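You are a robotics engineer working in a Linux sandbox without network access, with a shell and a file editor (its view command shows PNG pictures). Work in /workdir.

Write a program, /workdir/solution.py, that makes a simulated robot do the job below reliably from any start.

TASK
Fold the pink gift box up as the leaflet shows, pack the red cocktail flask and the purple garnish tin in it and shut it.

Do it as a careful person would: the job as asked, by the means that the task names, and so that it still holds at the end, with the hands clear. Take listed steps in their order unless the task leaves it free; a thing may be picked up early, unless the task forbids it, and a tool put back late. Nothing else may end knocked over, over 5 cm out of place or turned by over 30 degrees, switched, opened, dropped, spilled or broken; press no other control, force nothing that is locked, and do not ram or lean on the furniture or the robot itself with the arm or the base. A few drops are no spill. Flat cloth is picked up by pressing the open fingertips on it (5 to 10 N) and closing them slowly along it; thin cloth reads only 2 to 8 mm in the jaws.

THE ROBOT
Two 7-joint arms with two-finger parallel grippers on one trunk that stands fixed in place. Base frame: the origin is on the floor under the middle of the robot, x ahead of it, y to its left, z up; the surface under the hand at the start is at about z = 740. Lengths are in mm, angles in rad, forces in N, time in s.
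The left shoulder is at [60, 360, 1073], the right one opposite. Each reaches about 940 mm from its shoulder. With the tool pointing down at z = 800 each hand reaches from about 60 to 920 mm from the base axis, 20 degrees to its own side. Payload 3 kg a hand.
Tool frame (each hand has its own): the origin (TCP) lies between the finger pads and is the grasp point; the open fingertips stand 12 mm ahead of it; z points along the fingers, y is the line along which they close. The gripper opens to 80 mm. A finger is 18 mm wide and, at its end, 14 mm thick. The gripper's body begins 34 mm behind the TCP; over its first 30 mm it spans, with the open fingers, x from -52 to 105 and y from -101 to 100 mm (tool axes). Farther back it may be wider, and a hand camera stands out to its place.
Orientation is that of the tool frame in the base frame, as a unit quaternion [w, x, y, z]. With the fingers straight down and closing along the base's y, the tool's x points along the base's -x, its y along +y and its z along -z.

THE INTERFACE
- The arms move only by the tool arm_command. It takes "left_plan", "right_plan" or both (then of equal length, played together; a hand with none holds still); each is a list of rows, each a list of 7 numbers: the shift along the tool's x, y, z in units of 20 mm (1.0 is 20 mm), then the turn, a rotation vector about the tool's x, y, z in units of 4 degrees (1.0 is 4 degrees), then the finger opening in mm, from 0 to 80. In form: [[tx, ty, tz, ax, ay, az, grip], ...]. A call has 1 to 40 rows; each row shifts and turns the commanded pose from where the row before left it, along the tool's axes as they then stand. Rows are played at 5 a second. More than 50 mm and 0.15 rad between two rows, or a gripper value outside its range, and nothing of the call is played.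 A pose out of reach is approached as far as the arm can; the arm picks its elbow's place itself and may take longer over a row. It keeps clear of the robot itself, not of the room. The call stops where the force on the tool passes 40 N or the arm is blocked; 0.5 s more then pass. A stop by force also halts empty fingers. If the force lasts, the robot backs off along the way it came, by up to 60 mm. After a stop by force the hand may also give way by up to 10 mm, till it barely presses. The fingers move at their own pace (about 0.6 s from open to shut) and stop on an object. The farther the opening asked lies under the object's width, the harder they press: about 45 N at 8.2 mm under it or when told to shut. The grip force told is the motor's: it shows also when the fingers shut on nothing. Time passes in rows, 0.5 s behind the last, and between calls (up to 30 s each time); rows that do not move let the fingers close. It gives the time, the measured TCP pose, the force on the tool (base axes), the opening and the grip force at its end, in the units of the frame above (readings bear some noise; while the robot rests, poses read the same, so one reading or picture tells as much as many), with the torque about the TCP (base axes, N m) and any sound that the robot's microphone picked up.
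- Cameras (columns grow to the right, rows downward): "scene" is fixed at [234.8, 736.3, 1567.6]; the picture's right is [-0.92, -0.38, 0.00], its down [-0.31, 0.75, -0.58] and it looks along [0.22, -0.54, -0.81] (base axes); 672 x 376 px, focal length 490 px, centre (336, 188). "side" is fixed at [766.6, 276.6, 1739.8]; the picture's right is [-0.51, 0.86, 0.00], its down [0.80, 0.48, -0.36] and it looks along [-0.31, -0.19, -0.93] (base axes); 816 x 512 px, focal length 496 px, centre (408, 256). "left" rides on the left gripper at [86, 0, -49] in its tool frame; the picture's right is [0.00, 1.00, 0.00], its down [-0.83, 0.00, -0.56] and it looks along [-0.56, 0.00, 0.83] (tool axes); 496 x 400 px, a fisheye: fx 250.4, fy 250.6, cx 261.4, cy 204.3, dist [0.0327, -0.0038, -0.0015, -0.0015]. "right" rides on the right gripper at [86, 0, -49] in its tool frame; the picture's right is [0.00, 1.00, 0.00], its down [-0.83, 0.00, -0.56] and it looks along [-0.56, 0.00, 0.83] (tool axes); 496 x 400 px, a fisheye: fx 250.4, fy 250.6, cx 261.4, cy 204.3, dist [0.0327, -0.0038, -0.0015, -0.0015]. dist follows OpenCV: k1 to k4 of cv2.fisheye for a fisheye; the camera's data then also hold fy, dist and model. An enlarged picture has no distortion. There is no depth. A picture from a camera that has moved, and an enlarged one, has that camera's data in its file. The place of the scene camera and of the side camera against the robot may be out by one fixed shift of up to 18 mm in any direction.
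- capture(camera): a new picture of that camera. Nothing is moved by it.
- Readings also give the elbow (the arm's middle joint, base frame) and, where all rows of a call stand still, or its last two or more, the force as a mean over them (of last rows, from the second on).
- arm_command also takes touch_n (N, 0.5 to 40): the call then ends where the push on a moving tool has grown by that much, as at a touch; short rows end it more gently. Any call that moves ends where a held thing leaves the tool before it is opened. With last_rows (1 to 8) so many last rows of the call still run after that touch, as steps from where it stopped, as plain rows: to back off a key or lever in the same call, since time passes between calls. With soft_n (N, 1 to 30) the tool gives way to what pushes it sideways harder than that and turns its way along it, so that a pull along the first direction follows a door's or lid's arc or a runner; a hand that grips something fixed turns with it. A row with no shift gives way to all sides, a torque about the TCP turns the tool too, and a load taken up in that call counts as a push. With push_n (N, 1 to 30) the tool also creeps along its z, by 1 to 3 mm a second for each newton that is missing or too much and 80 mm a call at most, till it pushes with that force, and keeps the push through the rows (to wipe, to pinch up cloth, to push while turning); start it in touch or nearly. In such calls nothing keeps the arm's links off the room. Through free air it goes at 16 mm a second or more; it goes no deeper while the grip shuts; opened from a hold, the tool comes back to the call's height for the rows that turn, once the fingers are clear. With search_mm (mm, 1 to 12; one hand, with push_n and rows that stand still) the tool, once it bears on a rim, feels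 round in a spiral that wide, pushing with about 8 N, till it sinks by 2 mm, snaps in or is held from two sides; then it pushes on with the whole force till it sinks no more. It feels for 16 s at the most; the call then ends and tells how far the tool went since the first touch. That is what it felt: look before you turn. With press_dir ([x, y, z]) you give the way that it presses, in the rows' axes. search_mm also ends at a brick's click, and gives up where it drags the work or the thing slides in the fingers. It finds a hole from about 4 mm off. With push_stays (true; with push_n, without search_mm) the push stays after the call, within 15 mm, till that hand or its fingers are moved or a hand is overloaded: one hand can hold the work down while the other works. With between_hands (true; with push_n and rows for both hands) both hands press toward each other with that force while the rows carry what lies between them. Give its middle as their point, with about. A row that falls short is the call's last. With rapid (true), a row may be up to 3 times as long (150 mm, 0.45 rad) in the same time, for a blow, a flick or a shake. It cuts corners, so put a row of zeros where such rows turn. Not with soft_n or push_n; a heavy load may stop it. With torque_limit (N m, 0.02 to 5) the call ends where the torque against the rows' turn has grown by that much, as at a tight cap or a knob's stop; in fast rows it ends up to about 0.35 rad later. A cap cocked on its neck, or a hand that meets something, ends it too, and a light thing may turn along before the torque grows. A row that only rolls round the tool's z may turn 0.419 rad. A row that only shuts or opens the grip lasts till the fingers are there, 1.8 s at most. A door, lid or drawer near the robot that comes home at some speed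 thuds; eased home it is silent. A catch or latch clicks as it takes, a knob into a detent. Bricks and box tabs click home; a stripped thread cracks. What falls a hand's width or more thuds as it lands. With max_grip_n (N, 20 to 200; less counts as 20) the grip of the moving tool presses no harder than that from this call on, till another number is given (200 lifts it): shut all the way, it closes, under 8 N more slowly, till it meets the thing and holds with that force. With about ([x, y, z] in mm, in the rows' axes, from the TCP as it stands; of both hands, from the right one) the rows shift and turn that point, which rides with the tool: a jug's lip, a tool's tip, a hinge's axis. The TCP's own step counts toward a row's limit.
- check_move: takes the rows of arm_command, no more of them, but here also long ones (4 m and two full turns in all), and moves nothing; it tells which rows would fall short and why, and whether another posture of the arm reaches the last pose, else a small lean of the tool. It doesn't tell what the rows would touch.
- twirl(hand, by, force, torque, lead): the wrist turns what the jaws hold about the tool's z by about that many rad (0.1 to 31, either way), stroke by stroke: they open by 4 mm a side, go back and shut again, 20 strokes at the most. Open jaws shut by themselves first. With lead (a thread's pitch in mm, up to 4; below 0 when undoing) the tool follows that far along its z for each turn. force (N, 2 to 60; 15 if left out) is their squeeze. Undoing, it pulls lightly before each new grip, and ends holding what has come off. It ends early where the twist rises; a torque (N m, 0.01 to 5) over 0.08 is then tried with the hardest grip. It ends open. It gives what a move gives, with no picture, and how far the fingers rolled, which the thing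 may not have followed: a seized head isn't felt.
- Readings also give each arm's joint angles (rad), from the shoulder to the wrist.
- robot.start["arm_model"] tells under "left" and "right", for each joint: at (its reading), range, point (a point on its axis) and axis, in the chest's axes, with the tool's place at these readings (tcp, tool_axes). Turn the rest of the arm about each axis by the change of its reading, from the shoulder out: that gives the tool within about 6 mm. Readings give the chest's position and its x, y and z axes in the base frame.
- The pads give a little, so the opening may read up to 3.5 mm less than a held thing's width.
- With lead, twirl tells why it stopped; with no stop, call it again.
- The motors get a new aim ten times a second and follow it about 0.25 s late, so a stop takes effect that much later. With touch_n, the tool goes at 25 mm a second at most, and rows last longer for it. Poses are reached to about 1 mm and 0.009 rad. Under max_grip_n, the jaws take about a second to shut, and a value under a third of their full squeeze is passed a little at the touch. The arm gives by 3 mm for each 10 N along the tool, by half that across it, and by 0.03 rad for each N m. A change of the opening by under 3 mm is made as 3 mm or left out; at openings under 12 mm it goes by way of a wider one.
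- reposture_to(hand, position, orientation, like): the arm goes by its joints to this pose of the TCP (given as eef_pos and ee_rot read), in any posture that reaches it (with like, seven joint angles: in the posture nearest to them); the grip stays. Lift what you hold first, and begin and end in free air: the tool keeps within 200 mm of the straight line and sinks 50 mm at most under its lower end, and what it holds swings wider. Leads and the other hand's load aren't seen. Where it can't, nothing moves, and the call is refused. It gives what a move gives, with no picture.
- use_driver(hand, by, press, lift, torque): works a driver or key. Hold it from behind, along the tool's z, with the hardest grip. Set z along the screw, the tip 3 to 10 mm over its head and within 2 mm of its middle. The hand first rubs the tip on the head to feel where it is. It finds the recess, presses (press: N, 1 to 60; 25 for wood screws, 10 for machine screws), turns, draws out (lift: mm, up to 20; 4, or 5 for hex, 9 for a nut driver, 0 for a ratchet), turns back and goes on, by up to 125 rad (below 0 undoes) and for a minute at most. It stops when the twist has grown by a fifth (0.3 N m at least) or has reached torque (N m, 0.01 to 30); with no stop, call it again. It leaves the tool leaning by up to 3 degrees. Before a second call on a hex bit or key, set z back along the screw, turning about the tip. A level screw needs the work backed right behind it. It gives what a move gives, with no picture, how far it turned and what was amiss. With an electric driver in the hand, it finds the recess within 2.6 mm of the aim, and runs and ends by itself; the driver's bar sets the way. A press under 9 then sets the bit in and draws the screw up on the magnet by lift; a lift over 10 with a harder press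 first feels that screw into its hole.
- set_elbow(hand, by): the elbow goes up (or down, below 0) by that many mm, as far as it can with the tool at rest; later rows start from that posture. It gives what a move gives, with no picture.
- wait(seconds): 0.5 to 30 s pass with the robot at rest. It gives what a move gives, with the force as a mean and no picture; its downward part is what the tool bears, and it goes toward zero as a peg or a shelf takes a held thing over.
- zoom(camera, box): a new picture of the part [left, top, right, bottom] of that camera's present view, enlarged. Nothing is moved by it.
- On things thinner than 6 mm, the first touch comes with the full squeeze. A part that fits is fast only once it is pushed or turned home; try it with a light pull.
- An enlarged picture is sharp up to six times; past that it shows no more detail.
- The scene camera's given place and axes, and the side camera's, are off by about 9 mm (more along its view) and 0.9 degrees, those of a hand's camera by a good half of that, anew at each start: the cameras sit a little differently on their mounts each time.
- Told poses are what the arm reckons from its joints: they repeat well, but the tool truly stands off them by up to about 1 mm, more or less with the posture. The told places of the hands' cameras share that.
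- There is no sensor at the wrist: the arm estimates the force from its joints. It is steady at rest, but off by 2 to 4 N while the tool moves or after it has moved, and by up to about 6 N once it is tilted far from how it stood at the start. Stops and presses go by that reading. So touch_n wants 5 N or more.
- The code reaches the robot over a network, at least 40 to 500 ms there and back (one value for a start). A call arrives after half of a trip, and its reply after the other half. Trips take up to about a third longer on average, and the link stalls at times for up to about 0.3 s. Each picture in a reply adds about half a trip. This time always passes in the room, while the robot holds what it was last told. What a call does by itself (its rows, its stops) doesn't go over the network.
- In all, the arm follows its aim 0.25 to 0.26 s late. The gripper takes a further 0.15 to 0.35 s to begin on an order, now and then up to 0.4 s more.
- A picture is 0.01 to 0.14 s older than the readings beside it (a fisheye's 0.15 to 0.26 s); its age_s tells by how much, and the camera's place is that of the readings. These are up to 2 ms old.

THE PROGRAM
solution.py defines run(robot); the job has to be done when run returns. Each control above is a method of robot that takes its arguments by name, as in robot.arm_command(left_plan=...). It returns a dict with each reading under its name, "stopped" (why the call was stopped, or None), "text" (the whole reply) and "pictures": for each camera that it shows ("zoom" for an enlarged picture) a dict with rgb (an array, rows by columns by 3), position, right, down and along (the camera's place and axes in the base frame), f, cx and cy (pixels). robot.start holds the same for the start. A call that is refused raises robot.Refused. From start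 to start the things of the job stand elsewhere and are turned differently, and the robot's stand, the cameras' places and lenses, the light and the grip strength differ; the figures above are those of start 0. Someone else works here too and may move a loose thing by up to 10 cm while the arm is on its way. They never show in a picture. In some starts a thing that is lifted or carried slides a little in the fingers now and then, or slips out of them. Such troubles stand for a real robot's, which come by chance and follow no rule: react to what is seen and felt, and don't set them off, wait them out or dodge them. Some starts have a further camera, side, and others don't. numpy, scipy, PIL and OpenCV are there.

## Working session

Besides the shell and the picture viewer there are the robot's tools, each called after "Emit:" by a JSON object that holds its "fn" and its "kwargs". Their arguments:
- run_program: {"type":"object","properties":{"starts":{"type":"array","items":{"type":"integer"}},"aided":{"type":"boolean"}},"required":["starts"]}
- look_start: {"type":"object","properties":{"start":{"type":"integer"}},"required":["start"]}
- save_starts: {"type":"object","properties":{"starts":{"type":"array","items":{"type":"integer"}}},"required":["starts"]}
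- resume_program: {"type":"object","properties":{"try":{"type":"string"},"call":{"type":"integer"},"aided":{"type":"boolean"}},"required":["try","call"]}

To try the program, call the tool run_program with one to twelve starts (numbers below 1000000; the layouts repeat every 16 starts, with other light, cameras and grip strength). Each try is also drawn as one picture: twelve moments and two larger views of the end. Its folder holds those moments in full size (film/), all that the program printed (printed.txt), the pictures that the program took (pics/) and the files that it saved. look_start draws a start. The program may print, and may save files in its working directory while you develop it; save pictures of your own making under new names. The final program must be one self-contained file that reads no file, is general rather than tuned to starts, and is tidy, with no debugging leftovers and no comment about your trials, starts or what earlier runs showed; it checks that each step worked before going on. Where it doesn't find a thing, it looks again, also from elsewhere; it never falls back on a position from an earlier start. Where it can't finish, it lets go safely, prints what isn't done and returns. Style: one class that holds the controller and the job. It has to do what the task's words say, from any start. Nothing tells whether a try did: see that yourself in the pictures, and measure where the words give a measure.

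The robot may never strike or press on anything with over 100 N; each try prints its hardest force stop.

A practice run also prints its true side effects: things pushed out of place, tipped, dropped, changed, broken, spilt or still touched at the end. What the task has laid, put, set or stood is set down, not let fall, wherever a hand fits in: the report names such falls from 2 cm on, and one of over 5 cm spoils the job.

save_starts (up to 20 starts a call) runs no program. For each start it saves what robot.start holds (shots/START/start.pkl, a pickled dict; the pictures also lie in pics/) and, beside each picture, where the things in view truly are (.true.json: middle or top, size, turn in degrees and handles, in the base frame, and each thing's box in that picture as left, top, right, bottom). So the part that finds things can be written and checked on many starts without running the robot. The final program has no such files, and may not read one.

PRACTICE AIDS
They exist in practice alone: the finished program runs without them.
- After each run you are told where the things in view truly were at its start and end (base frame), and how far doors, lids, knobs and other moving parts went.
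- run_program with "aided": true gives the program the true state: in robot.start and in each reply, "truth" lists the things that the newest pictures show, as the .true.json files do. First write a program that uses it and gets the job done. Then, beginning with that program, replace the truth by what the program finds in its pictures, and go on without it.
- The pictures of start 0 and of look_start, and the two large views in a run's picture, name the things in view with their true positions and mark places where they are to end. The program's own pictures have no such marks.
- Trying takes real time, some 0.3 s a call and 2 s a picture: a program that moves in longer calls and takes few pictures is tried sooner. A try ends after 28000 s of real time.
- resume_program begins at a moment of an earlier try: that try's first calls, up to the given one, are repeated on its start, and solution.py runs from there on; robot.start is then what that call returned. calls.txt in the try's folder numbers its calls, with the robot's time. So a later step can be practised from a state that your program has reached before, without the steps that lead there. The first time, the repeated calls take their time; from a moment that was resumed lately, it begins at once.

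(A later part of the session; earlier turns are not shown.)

```bash
cd /workdir; for f in lib p2 p3 p4 p5; do echo "#### $f"; cat dev/$f.py; done
```

```text
#### lib
import numpy as np, cv2, time
_LOG=[]
def print(*a):
    with open('log.txt','a') as f: f.write(' '.join(str(x) for x in a)+'\n')
from scipy.spatial.transform import Rotation as Rot
np.set_printoptions(precision=1, suppress=True, linewidth=200)
def rz(a): return Rot.from_euler('z',a,degrees=True).as_matrix()
def rax(ax,a): ax=np.array(ax,float); return Rot.from_rotvec(ax/np.linalg.norm(ax)*np.radians(a)).as_matrix()
DOWN=np.diag([-1.,1,-1])
def quat2R(q): return Rot.from_quat([q[1],q[2],q[3],q[0]]).as_matrix()
def R2quat(R): q=Rot.from_matrix(R).as_quat(); return [q[3],q[0],q[1],q[2]]
def frame(z,y):
    z=np.array(z,float); z/=np.linalg.norm(z); y=np.array(y,float); y-=z*(y@z); y/=np.linalg.norm(y)
    return np.column_stack([np.cross(y,z),y,z])
class Dev:
    def __init__(s,robot):
        s.r=robot; s.last=robot.start; s.T={}; s.upd(robot.start)
        s.cmd={h:s.pose(h) for h in ('left','right')}
        s.grip={h:float(min(80,max(0,s.last[h+'_gripper_width']))) for h in ('left','right')}
    def upd(s,r):
        if 'left_eef_pos' in r: s.last=r
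        t=r.get('truth')
        if t:
            if isinstance(t,dict): t=t['things']
            s.fresh={x['name'].replace('pink gift box ','') for x in t}
            for x in t: s.T[x['name'].replace('pink gift box ','')]=x
        return r
    def pose(s,h): return np.array(s.last[h+'_eef_pos'],float),quat2R(s.last[h+'_ee_rot'])
    def force(s,h): return np.array(s.last.get(h+'_mean force',s.last[h+'_ft_force']))
    def interp(s,a,b,step,turn):
        rv=Rot.from_matrix(a[1].T@b[1]).as_rotvec()
        n=max(1,int(np.ceil(max(np.linalg.norm(b[0]-a[0])/step,np.linalg.norm(rv)/turn)-1e-9)))
        return [(a[0]+(b[0]-a[0])*k/n,a[1]@Rot.from_rotvec(rv*k/n).as_matrix()) for k in range(1,n+1)]
    def rows(s,h,way,step=40,turn=.13,grip=None):
        if grip is not None: s.grip[h]=grip
        cur=s.cmd[h]; out=[]
        for w in way:
            if len(w)>2: s.grip[h]=w[2]
            for q in s.interp(cur,(np.array(w[0],float),w[1]),step,turn):
                out.append([*(cur[1].T@(q[0]-cur[0])/20),*(Rot.from_matrix(cur[1].T@q[1]).as_rotvec()/np.radians(4)),s.grip[h]]); cur=q
        s.cmd[h]=cur
        return [[float(v) for v in r] for r in out]
    def go(s,left=None,right=None,step=40,turn=.13,still=0,**kw):
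        P={h:s.rows(h,w,step,turn) for h,w in (('left',left),('right',right)) if w is not None}
        n=max(len(p) for p in P.values())+still
        for h in P: P[h]+=[[0,0,0,0,0,0,s.grip[h]]]*(n-len(P[h]))
        for i in range(0,n,40):
            r=s.upd(s.r.arm_command(**{h+'_plan':p[i:i+40] for h,p in P.items()},**kw))
            if r['stopped']:
                print('  STOP',r['stopped'])
                for h in P: s.cmd[h]=s.pose(h)
                break
        s.notes(r)
        for h in P:
            e=np.linalg.norm(s.cmd[h][0]-s.pose(h)[0]); a=Rot.from_matrix(s.cmd[h][1].T@s.pose(h)[1]).magnitude()
            if e>16 or a>.1 or 'push_n' in kw:
                if 'push_n' not in kw: print('  SHORT',h,round(e,1),round(a,2))
                s.cmd[h]=s.pose(h)
        return r
    def notes(s,r):
        for l in r['text'].split('\n'):
            if not l.startswith(('clock','left_','right_','chest','left joints','right joints','stops so far','stopped in','hardest')): print('  NOTE',l)
    def mv(s,h,way,**kw): return s.go(**{h:way},**kw)
    def cap(s,c): return s.upd(s.r.capture(camera=c))['pictures'][c]
    def zoom(s,c,box): return s.upd(s.r.zoom(camera=c,box=[int(b) for b in box]))['pictures']['zoom']
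    def setbox(s):
        b=s.T['pink gift box']; s.c=np.array([*b['centre'][:2],740.]); yaw=b['yaw']-90
        s.B=rz(yaw); s.yaw=yaw
    def W(s,u,v,z): return s.c+s.B@np.array([u,v,z],float)
    def L(s,p): return s.B.T@(np.array(p)-s.c)
    def angles(s):
        return ' '.join(f"{''.join(w[0] for w in n.split())}={t['now']:.0f}" for n,t in sorted(s.T.items()) if 'now' in t)
    def st(s,tag=''):
        o=f"[{s.last['clock']:.0f}] {tag}"
        for h in ('left','right'):
            o+=f" | {h[0]} {s.L(s.pose(h)[0])} err{s.B.T@(s.pose(h)[0]-s.cmd[h][0])} F{s.B.T@s.force(h)} g{s.last[h+'_gripper_width']:.1f}"
        print(o)
def project(pic,P):
    d=np.atleast_2d(P)-pic['position']; x,y,z=d@pic['right'],d@pic['down'],d@pic['along']
    if pic.get('model')=='fisheye':
        r=np.hypot(x,y); th=np.arctan2(r,z); k=pic['dist']
        td=th*(1+k[0]*th**2+k[1]*th**4+k[2]*th**6+k[3]*th**8)/np.maximum(r,1e-9)
        return np.stack([pic['cx']+pic['f']*x*td,pic['cy']+pic['fy']*y*td],-1)
    return np.stack([pic['cx']+pic['f']*x/z,pic['cy']+pic['f']*y/z],-1)
UP=np.array([0,0,1.])
def tipose(d,P,n,tilt,yoff,cam,zoff=12):
    # tool pose with its point (0,yoff,zoff) [y measured along n] at box point P; tilt>0 raises the finger on the +n side
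    n=d.B@np.array([n[0],n[1],0.]); t=np.radians(tilt)
    y=n*np.cos(t)+UP*np.sin(t); z=-UP*np.cos(t)+n*np.sin(t)
    R=frame(z,y)
    if R[:,0]@(d.B@np.array([cam[0],cam[1],0.]))<0: R=R@rz(180)
    return d.W(*P)-y*yoff-z*zoff,R
def sync(d,h): d.cmd[h]=d.pose(h)
def boxs(d): b=d.T['pink gift box']; return f"box {b['centre']} {b['yaw']} {b['tilt']}"
#### p2
PIV={'pink gift box':((0,0),[]),'left side':((0,-76.5),[]),'right side':((0,76.5),[]),'front wall':((81.5,0),[]),'back wall':((-81.5,0),[]),
 'lid':((-134.5,0),['back wall']),'lid flap':((-287.5,0),['back wall','lid']),'wall top':((134.5,0),['front wall']),'inner wall':((141.3,0),['front wall','wall top'])}
def fitbox(d):
    A=[];Bq=[]
    for n,(p,par) in PIV.items():
        if n in d.fresh and all(abs(d.T.get(q,{'now':0})['now'])<4 for q in par):
            A.append(p); Bq.append(d.T[n].get('pivot',d.T[n]['centre'])[:2])
    A=np.array(A,float);Bq=np.array(Bq,float)
    if len(A)<3: d.setbox(); return
    a=A-A.mean(0);b=Bq-Bq.mean(0)
    d.yaw=np.degrees(np.arctan2((a[:,0]*b[:,1]-a[:,1]*b[:,0]).sum(),(a*b).sum())); d.B=rz(d.yaw)
    d.c=np.array([*(Bq.mean(0)-d.B[:2,:2]@A.mean(0)),740.])
def tool(d,P,az,lu=0,lv=0,tip=(0,0,12)):
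    # camera toward box azimuth az; wrist leans toward +u by lu, toward +v by lv
    R=d.B@rax([1,0,0],-lv)@rax([0,1,0],lu)@rz(az+180)@DOWN
    return d.W(*P)-R@np.array(tip,float),R
def low(d,P,az,lu=0,lv=0):
    # pose whose lowest fingertip corner is at P
    R=tool(d,P,az,lu,lv)[1]
    return tool(d,P,az,lu,lv,(-8.8*np.sign(R[2,0]) if abs(R[2,0])>.05 else 0,0,12))
def check(d,left=None,right=None):
    cmd,g=dict(d.cmd),dict(d.grip)
    P={h:d.rows(h,w,1e4,1.5) for h,w in (('left',left),('right',right)) if w is not None}
    d.cmd,d.grip=cmd,g
    n=max(len(p) for p in P.values())
    r=d.r.check_move(**{h+'_plan':p+[[0,0,0,0,0,0,p[-1][6]]]*(n-len(p)) for h,p in P.items()})
    return [k+': '+str(v) for k,v in r.items() if 'short' in k]
def rep(d,tag):
    fitbox(d); print(f"[{d.last['clock']:.0f}]",tag,d.angles(),'| box',d.c[:2],round(d.yaw,1),d.T['pink gift box']['tilt'],d.T['pink gift box']['centre'][2])
def hold(d,h,P,az,lu=0,force=25,w=80):
    d.mv(h,[(*low(d,(*P,110),az,lu),w),low(d,(*P,8),az,lu)])
    d.mv(h,[low(d,(*P,0),az,lu)],step=2)
    R=d.cmd[h][1]
    d.go(**{h:[]},still=6,push_n=force,push_stays=True,press_dir=[float(x) for x in R.T@-UP]); d.st('hold'); rep(d,'held')
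def leave(d,h,dz=120,grip=None):
    if grip is not None: d.grip[h]=grip; d.go(**{h:[]},still=2)
    p,R=d.cmd[h]; d.mv(h,[(p+UP*dz,R)],still=1); sync(d,h)
def prise(d,h,name,H,n,L,az,tops,over=3.5,spiral=3,lu=0,lv=0,zt=None):
    H=np.array([*H,0.]); N=np.array([*n,0.]); R=tool(d,H,az,lu,lv)[1]; m=R.T@d.B@N
    tip=(-8.8*np.sign(m[0]),0,12) if abs(m[0])>abs(m[1]) else (-8.8*np.sign(R[2,0])*(abs(R[2,0])>.05),-14.3*np.sign(m[1]),12)
    def at(r,z): return tool(d,H+N*r+UP*z,az,lu,lv,tip)
    d.mv(h,[(*at(L+6,100),0),at(L+6,10)],still=1); sync(d,h)
    d.mv(h,[at(L+6,-1),at(L-over,-0.5)],step=3); d.st('edge')
    zt=zt or .68*L; way=[]
    for a in (7,14,21,28,35,42):
        t=np.radians(a); r=L-over-spiral*a/42
        way.append(at(r*np.cos(t)+1.*np.sin(t),min(zt,1.5+r*np.sin(t)-1.*np.cos(t))))
    def face(a):
        t=np.radians(a); return at(L*np.cos(t)+1.4*np.sin(t) if a<90 else (zt-1.5)/np.tan(t)+1.4/np.sin(t),zt)
    for top in tops:
        d.mv(h,way+[face(top)],step=10); d.st('arc'); rep(d,f'{name} at {top}'); way=[]
        d.mv(h,[face(top-35)],step=10); rep(d,'  back')
    leave(d,h,80); rep(d,'  rest')
def pinch(d,h,H,n,a,az,r=35,lu=0,grip=200):
    pass
#### p3
def pinchpose(d,H,n,a,az,r,lu=0):
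    # tool astride a wall that stands at angle a on the crease H, TCP r from the crease
    t=np.radians(a); P=np.array([*H,1.5])+r*(np.array([*n,0])*np.cos(t)+UP*np.sin(t))
    return tool(d,P,az,lu+(90-a)*n[0],(90-a)*n[1],(0,0,0))
def shut(d,h,w=0,**kw):
    d.grip[h]=w; d.go(**{h:[]},still=2,**kw); return d.last[h+'_gripper_width']
def carry(d,h,c,yaw):
    p,R=d.cmd[h]; c=np.array([*c,740.]); way=[]
    for k in np.linspace(0,1,9)[1:]:
        Q=rz((yaw-d.yaw)*k); way.append((d.c+(c-d.c)*k+Q@(p-d.c),Q@R))
    d.mv(h,way,step=15,turn=.06,still=1)
def ear(d,h,name,su,sv,tops,az0,a0=0,r=36,z=44):
    H=np.array([78.2*su,76.5*sv,z])
    def at(a):
        t=np.radians(a); return tool(d,H+r*np.array([su*np.cos(t),-sv*np.sin(t),0]),az0-su*sv*a,tip=(0,0,0))
    p,R=at(a0); d.mv(h,[(p+UP*70,R,30),(p,R)],still=1)
    for top in tops:
        w=shut(d,h); rep(d,f'pinched {w}') if 0 else 0
        d.mv(h,[at(a) for a in np.linspace(a0,top,int(abs(top-a0)/7)+2)[1:]],still=1); b=d.T[name]['now']
        shut(d,h,45); print(name,'w',w,'top',top,'got',b,'rest',d.T[name]['now'],boxs(d)); a0=top
    leave(d,h,70); rep(d,'ear done')
def prise(d,h,name,H,n,L,az,tops,over=5.5,w=60,lift=7,sw=3.,first=1,zt=None,fine=False,slide=0):
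    fitbox(d); H=np.array([*H,0.]); N=np.array([*n,0.]); E=np.cross(N,UP)*first; R0=tool(d,H,az)[1]
    sx=-np.sign(R0[:,0]@d.B@N); sy=np.sign(R0[:,1]@d.B@E); s=w/2+7
    def at(which,r,z,roll,yaw):
        # which=+1 lifting finger, -1 taking finger; roll raises the lifting finger, yaw puts it ahead
        R=rax(d.B@np.cross(E,-N),yaw)@rax(d.B@np.cross(E,UP),roll)@R0
        return d.W(*(H+N*r+UP*z+E*s*which))-R@np.array([8.8*sx,s*sy*which,12]),R
    def where(which):
        p,R=d.pose(h); q=d.L(p+R@np.array([8.8*sx,s*sy*which,12]))-H; return np.array([q@N,q[2]])
    d.mv(h,[(*at(1,L+4,90,-1,sw),w),at(1,L+4,5,-1,sw)],still=1); sync(d,h)
    d.mv(h,[at(1,L+4,-1.5,-1,sw)],step=1.3); z0=where(1)[1]; F=d.B.T@d.force(h)
    d.mv(h,[at(1,L+4,z0+.3,-1,sw)]+[at(1,r,z0+.3,-1,sw) for r in np.arange(L+3,L-over-.1,-1)]); print(name,'table',round(z0,1),F,'edge',where(1),d.B.T@d.force(h))
    roll=np.degrees(np.arcsin((lift-1)/(2*s))); r1=np.sqrt(L*L-lift*lift)-over
    way=[at(1,L-over,z0+lift/2,roll/2-.5,sw),at(1,r1,z0+lift,roll,sw),at(1,r1,z0+lift,roll,0),at(-1,r1,z0+1.5,roll,-sw)]
    zt=zt or .66*L; gap=lift-1
    for a in (17,25,33,41,49):
        t=np.radians(a); way.append(at(-1,(L-over)*np.cos(t),min(zt,L*np.sin(t)-gap),roll*(49-a)/40,-sw*(49-a)/40))
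    def face(a):
        t=np.radians(a); return at(-1,L*np.cos(t)+1.4*np.sin(t) if a<90 else (zt-1.5)/np.tan(t)+1.4/np.sin(t),zt,0,0)
    if fine:
        for q in way: d.mv(h,[q]); print('   ',d.T[name]['now'],where(1),where(-1),d.B.T@d.force(h),d.T['pink gift box']['centre'])
        way=[]
    else: d.mv(h,way); print('   ',d.T[name]['now'],where(1),where(-1),d.B.T@d.force(h),d.T['pink gift box']['centre'])
    if d.T[name]['now']<20: raise Fail('prise')
    def over_(a,r=L-11,du=0):
        t=np.radians(a); p,R=at(-1,r*np.cos(t)+1.4*np.sin(t),1.5+r*np.sin(t)-1.4*np.cos(t),0,0); return p+d.B@E*du,R
    if tops:
        top,dw=tops; way=[face(min(top,90))]+[over_(a,du=slide*min(1,(a-90)/20)) for a in np.arange(100,top+1,5)]
        d.mv(h,way,step=8); a=d.T[name]['now']; F=d.B.T@d.force(h); wait(d,dw)
        d.mv(h,[over_(a,du=slide) for a in np.arange(top,95,-15)]+[(face(.75*top-30)[0]+d.B@E*slide,face(90)[1])],step=12); print('   top',top,'got',a,F,'rest',d.T[name]['now'],boxs(d))
        leave(d,h,60); rep(d,'  rest')
    return d.T[name]['now']
def press(d,h,want,zero,first):
    # want: force on the tool (box axes)
    p,R=d.cmd[h]; sh=np.array([60,360 if h=='left' else -360,0])-p; sh[2]=0; sh/=np.linalg.norm(sh)
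    d.mv(h,[(p-UP*first+sh*first*.4,R)],step=1.2,still=1)
    for k in range(4):
        F=d.force(h)-zero; e=d.B@np.array(want)-F; print('   press',d.B.T@F,d.B.T@(d.pose(h)[0]-d.cmd[h][0]),d.T['pink gift box']['centre'])
        if np.abs(e).max()<2.5: break
        p,R=d.cmd[h]; d.mv(h,[(p-e*.35+sh*e[2]*.14,R)],step=1.2,still=1)
def hold(d,h,P,az,lu=0,want=(0,0,26),w=80):
    d.mv(h,[(*low(d,(*P,110),az,lu),w),low(d,(*P,8),az,lu)],still=1); zero=d.force(h)
    d.mv(h,[low(d,(*P,2.5),az,lu)],step=1.4)
    press(d,h,want,zero,7); rep(d,'held')
def clamp(d,h,u,az,lu,want,a0):
    H=(u,76.5); r=53+2-(46*np.cos(np.radians(lu))-32*abs(np.sin(np.radians(lu))))+12*np.cos(np.radians(lu))
    d.mv(h,[(*pinchpose(d,H,(0,1),90,az,130,lu),70),pinchpose(d,H,(0,1),90,az,r,lu)],still=1); zero=d.force(h)
    print('clamp r',r,shut(d,h),d.last[h+'_finger_force']); rep(d,'clamped')
    press(d,h,want,zero,6); rep(d,'pressed')
#### p4
class Fail(Exception): pass
_go=Dev.go
def _go2(s,*a,**k):
    r=_go(s,*a,**k)
    if (r['stopped'] and 'touch_n' not in k) or 'out of reach' in r['text']: raise Fail(r['stopped'] or 'short')
    return r
Dev.go=_go2
def wait(d,t): d.upd(d.r.wait(seconds=t))
def press(d,h,N,zero):
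    p,R=d.cmd[h]; sh=np.array([60,360 if h=='left' else -360,0])-p; sh[2]=0; way=-UP+.28*sh/np.linalg.norm(sh); dz=6
    for k in range(3):
        d.mv(h,[(p+way*dz,R)],step=1.2,still=1); F=d.force(h)-zero; e=d.pose(h)[0]-d.cmd[h][0]
        print('   press',round(dz,1),d.B.T@F,d.B.T@e,d.T['pink gift box']['centre'])
        if F[2]>N-3: break
        dz+=min(8,(N-F[2])*.5)
def leave(d,h,dz=120,grip=None):
    if grip is not None: d.grip[h]=grip; d.go(**{h:[]},still=2)
    p,R=d.cmd[h]; d.mv(h,[(d.pose(h)[0],R),(d.pose(h)[0]+UP*dz,R)],still=1)
def hold(d,h,P,az,lu=0,N=25,w=80):
    d.mv(h,[(*low(d,(*P,120),az,lu),w),low(d,(*P,8),az,lu)],still=1); zero=d.force(h)
    d.mv(h,[low(d,(*P,2.5),az,lu)],step=1.4)
    press(d,h,N,zero); rep(d,'held')
def grab(d,h,u,az,lu=0,r=38,sv=1):
    H=(u,76.5*sv); n=(0,sv); a=np.radians(d.T['right side' if sv>0 else 'left side']['now']); w=min(80,53*abs(np.cos(a))+30); off=d.B@np.array([0,sv*53*np.cos(a)/2,0])
    p,R=pinchpose(d,H,n,90,az,r,lu)
    d.mv(h,[(p+off+UP*90,R,w),(p+off,R)],still=1); zero=d.force(h)
    d.mv(h,[(p+off*(1-k/5),R,w*(1-k/5)) for k in range(1,6)],still=2); print('grab',d.last[h+'_gripper_width'],d.last[h+'_finger_force']); rep(d,'grabbed'); return zero
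def push_ear(d,h,name,su,sv,az,top=150,dwell=7,z=22):
    fitbox(d); a=np.radians(d.T['right side' if sv>0 else 'left side']['now']); H=np.array([78.2*su,sv*(76.5+35/np.tan(a)),z]); R=tool(d,H,az)[1]
    def at(a,gap=0):
        t=np.radians(a); e=np.array([su*np.cos(t),-sv*np.sin(t),0]); n=np.array([su*np.sin(t),sv*np.cos(t),0]); m=R.T@d.B@n
        return tool(d,H+e*38+n*(1.4+gap+8.8*abs(m[0])+14.3*abs(m[1])),az)
    p,R=at(0,8); d.mv(h,[(p+UP*70,R,0),(p,R)])
    d.mv(h,[at(a) for a in np.linspace(0,top,13)]); b=d.T[name]['now']; wait(d,dwell)
    d.mv(h,[at(a) for a in np.linspace(top,70,5)]); leave(d,h,70); rep(d,f'{name} got {b}')
#### p5
SIDE={1:'right side',-1:'left side'}
def grab(d,h,u,az,sv=1,r=47,lu=0,w=34,a=None):
    fitbox(d); a=a or d.T[SIDE[sv]]['now']; t=max(a,56.); ra,rt=np.radians([a,t])
    off=45*np.cos(ra)-45*np.sin(ra)/np.tan(rt)
    H=(u,sv*(76.5+off)); n=(0,sv); p,R=pinchpose(d,H,n,t,az,r,lu)
    d.mv(h,[(p-R[:,2]*40+UP*50,R,w),(p-R[:,2]*35,R),(p,R)],still=1); zero=d.force(h)
    shut(d,h); print('grab',a,d.last[h+'_gripper_width'],d.last[h+'_finger_force'],d.B.T@(d.force(h)-zero),'expect',d.W(0,sv*off,0)[:2]); d.c=d.W(0,sv*off,0); print(boxs(d),d.angles())
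    return t,zero
def letgo(d,h,w=30,back=35,up=70):
    shut(d,h,w); p,R=d.cmd[h]; d.mv(h,[(p-R[:,2]*back,R),(p-R[:,2]*back+UP*up,R)])
def swing(d,h,u,az,a0,a1,sv=1,r=47,lu=0):
    d.mv(h,[pinchpose(d,(u,sv*76.5),(0,sv),a,az,r,lu) for a in np.linspace(a0,a1,int(abs(a1-a0)/6)+2)[1:]],still=1)
def ok(d,**k):
    c=check(d,**k); return '.' if not c else ('A' if 'other arm' in str(c) else 'R')
def sweep(d,h,name,H,n,az,top,dwell,r=42,w=0,tipy=0):
    # closed or half open fingers push a leaning panel over with their side
    fitbox(d); H=np.array([*H,0.]); N=np.array([*n,0.]); sx=-np.sign(tool(d,H,az)[1][:,0]@d.B@N); a0=d.T[name]['now']; L=53
    def at(x,z): return tool(d,H+N*x+UP*z,az,0,0,(8.8*sx,0,12))
    def over(a): t=np.radians(a); return at(r*np.cos(t)+1.4*np.sin(t),1.5+r*np.sin(t)-1.4*np.cos(t))
    x0=L*np.cos(np.radians(a0))+8; z0=min(30,L*np.sin(np.radians(a0))-10)
    d.mv(h,[(*at(x0,90),w),at(x0,z0)])
    d.mv(h,[at(x0-16,z0+2),at(12,36)]+[over(a) for a in np.arange(95,top+1,5)],step=8); a=d.T[name]['now']; F=d.B.T@d.force(h); wait(d,dwell)
    d.mv(h,[over(a) for a in np.arange(top,95,-15)]+[at(25,38),at(30,100)],step=14); print('   top',top,'got',a,F,'rest',d.T[name]['now'],boxs(d))
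def travel(d,h,goal,grip=None,z=130,out=200):
    # rise, go round by the hand's own side if the straight way is blocked, come down
    p,R=d.cmd[h]; top=740+z; up=(np.array([*p[:2],max(p[2],top)]),R); g=d.grip[h] if grip is None else grip
    over=(np.array([*goal[0][:2],max(goal[0][2],top)]),goal[1]); s=1 if h=='left' else -1
    def side(q):
        l=d.L(q[0]); return (d.W(s*max(s*l[0],out),l[1],l[2]),q[1])
    for way in ([up,(*over,g),goal],[up,(*side(up),g),side(over),over,goal]):
        cmd,gr=dict(d.cmd),dict(d.grip); rows=d.rows(h,way,40,.14); d.cmd,d.grip=cmd,gr
        if len(rows)>40: rows=d.rows(h,way,100,.4); d.cmd,d.grip=cmd,gr
        r=d.r.check_move(**{h+'_plan':rows}); bad=[v for k,v in r.items() if 'short' in k]
        if not bad: return d.mv(h,way,turn=.14,still=1)
    raise Fail(f'no way {bad}')
def grab(d,h,u,az,sv=1,r=47,lu=0,w=34,a=None):
    fitbox(d); a=a or d.T[SIDE[sv]]['now']; t=max(a,56.); H=(u,sv*76.5); n=(0,sv)
    p=pinchpose(d,H,n,(2*a+t)/3,az,r,lu)[0]; R=pinchpose(d,H,n,t,az,r,lu)[1]
    travel(d,h,(p-R[:,2]*35,R),w); d.mv(h,[(p,R)],still=1); zero=d.force(h)
    shut(d,h); print('grab',a,d.last[h+'_gripper_width'],d.last[h+'_finger_force'],d.B.T@(d.force(h)-zero),boxs(d))
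    return t,zero
def clamp(d,h,u,az,lu=0,r=42):
    t,zero=grab(d,h,u,az,r=r,lu=lu); swing(d,h,u,az,t,90,r=r,lu=lu); swing(d,h,u,az,90,90,r=r-4,lu=lu); rep(d,f'clamped {d.B.T@(d.force(h)-zero)}')
def unclamp(d,h):
    p,R=d.pose(h); d.mv(h,[(p,d.cmd[h][1])]); letgo(d,h,40,35,50)
def push_ear(d,h,su,sv,top=140,dwell=7,z=13,r=40):
    name=f"{'right' if sv>0 else 'left'} {'front' if su>0 else 'back'} ear"
    fitbox(d); a=np.radians(d.T[SIDE[sv]]['now']+.01); H=np.array([78.2*su,sv*(76.5+z/np.tan(a)),z])
    def at(a,gap=0):
        t=np.radians(a); e=np.array([su*np.cos(t),-sv*np.sin(t),0]); n=np.array([su*np.sin(t),sv*np.cos(t),0]); left=max(0,90-a)*(sv<0)
        az=(0 if su>0 else 180)-su*left; lv=sv*left/90*6; m=tool(d,H,az)[1].T@d.B@n
        return tool(d,H+e*r+n*(1.4+gap+8.8*abs(m[0])+(19 if sv>0 else 15)*abs(m[1])),az,0,lv)
    travel(d,h,at(0,14),0)
    d.mv(h,[at(a) for a in np.linspace(0,top,15)],turn=.145,still=1); rep(d,f'{name} pushed'); wait(d,dwell)
    d.mv(h,[at(a) for a in np.linspace(top,90,5)]+[at(90,14)]); p,R=d.cmd[h]; d.mv(h,[(p+UP*70,R)]); print('   rest',d.T[name]['now'])
def psi(h,R):
    a=np.degrees(np.arctan2(R[1,0]+R[0,1],R[0,0]-R[1,1])); lo=-55 if h=='left' else 55
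    return (a-lo)%360+lo
def bad_rows(d,h,way):
    for step,turn in ((40,.14),(100,.3),(200,.6)):
        cmd,gr=dict(d.cmd),dict(d.grip); rows=d.rows(h,way,step,turn); d.cmd,d.grip=cmd,gr
        if len(rows)<=40: break
    r=d.r.check_move(**{h+'_plan':rows}); return [v for k,v in r.items() if 'short' in k]
def travel(d,h,goal,grip=None,z=130,out=200):
    p,R=d.cmd[h]; top=740+z; up=(np.array([*p[:2],max(p[2],top)]),R); g=d.grip[h] if grip is None else grip
    over=(np.array([*goal[0][:2],max(goal[0][2],top)]),goal[1]); s=1 if h=='left' else -1
    def side(q):
        l=d.L(q[0]); return (d.W(s*max(s*l[0],out),l[1],l[2]),q[1])
    def link(a,b):
        pa,pb=psi(h,a[1]),psi(h,b[1])
        return [((a[0]+b[0])/2,rz((pa+pb)/2+180)@DOWN)] if abs(pa-pb)>100 else []
    why=[]
    for way in ([up]+link(up,over)+[(*over,g),goal],[up,(*side(up),g)]+link(side(up),side(over))+[side(over),over,goal]):
        bad=bad_rows(d,h,way); why+=bad
        if not bad: return d.mv(h,way,turn=.14,still=1)
    raise Fail(f'no way {why}')
def push_ear(d,h,su,sv,top=142,dwell=7,r=40):
    name=f"{'right' if sv>0 else 'left'} {'front' if su>0 else 'back'} ear"; z=23 if sv>0 else 15
    fitbox(d); s=np.radians(d.T[SIDE[sv]]['now']+.01); H=np.array([78.2*su,sv*(76.5+z/np.tan(s)),z])
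    def at(a,gap=0):
        t=np.radians(a); e=np.array([su*np.cos(t),-sv*np.sin(t),0]); n=np.array([su*np.sin(t),sv*np.cos(t),0]); left=(90-a)*(sv<0)
        az=(0 if su>0 else 180)-su*left; lv=sv*max(0,left)/90*6; m=tool(d,H,az)[1].T@d.B@n
        return tool(d,H+e*r+n*(1.4+gap+8.8*abs(m[0])+19*abs(m[1])),az,0,lv)
    travel(d,h,at(0,10+(54-z)*max(0,np.cos(s))),0)
    d.mv(h,[at(a) for a in np.linspace(0,top,19)],turn=.145,still=1); rep(d,f'{name} pushed'); wait(d,dwell)
    d.mv(h,[at(a) for a in np.linspace(top,90,5)]+[at(90,20)]); p,R=d.cmd[h]; d.mv(h,[(p+UP*70,R)]); print('   rest',d.T[name]['now'])
```

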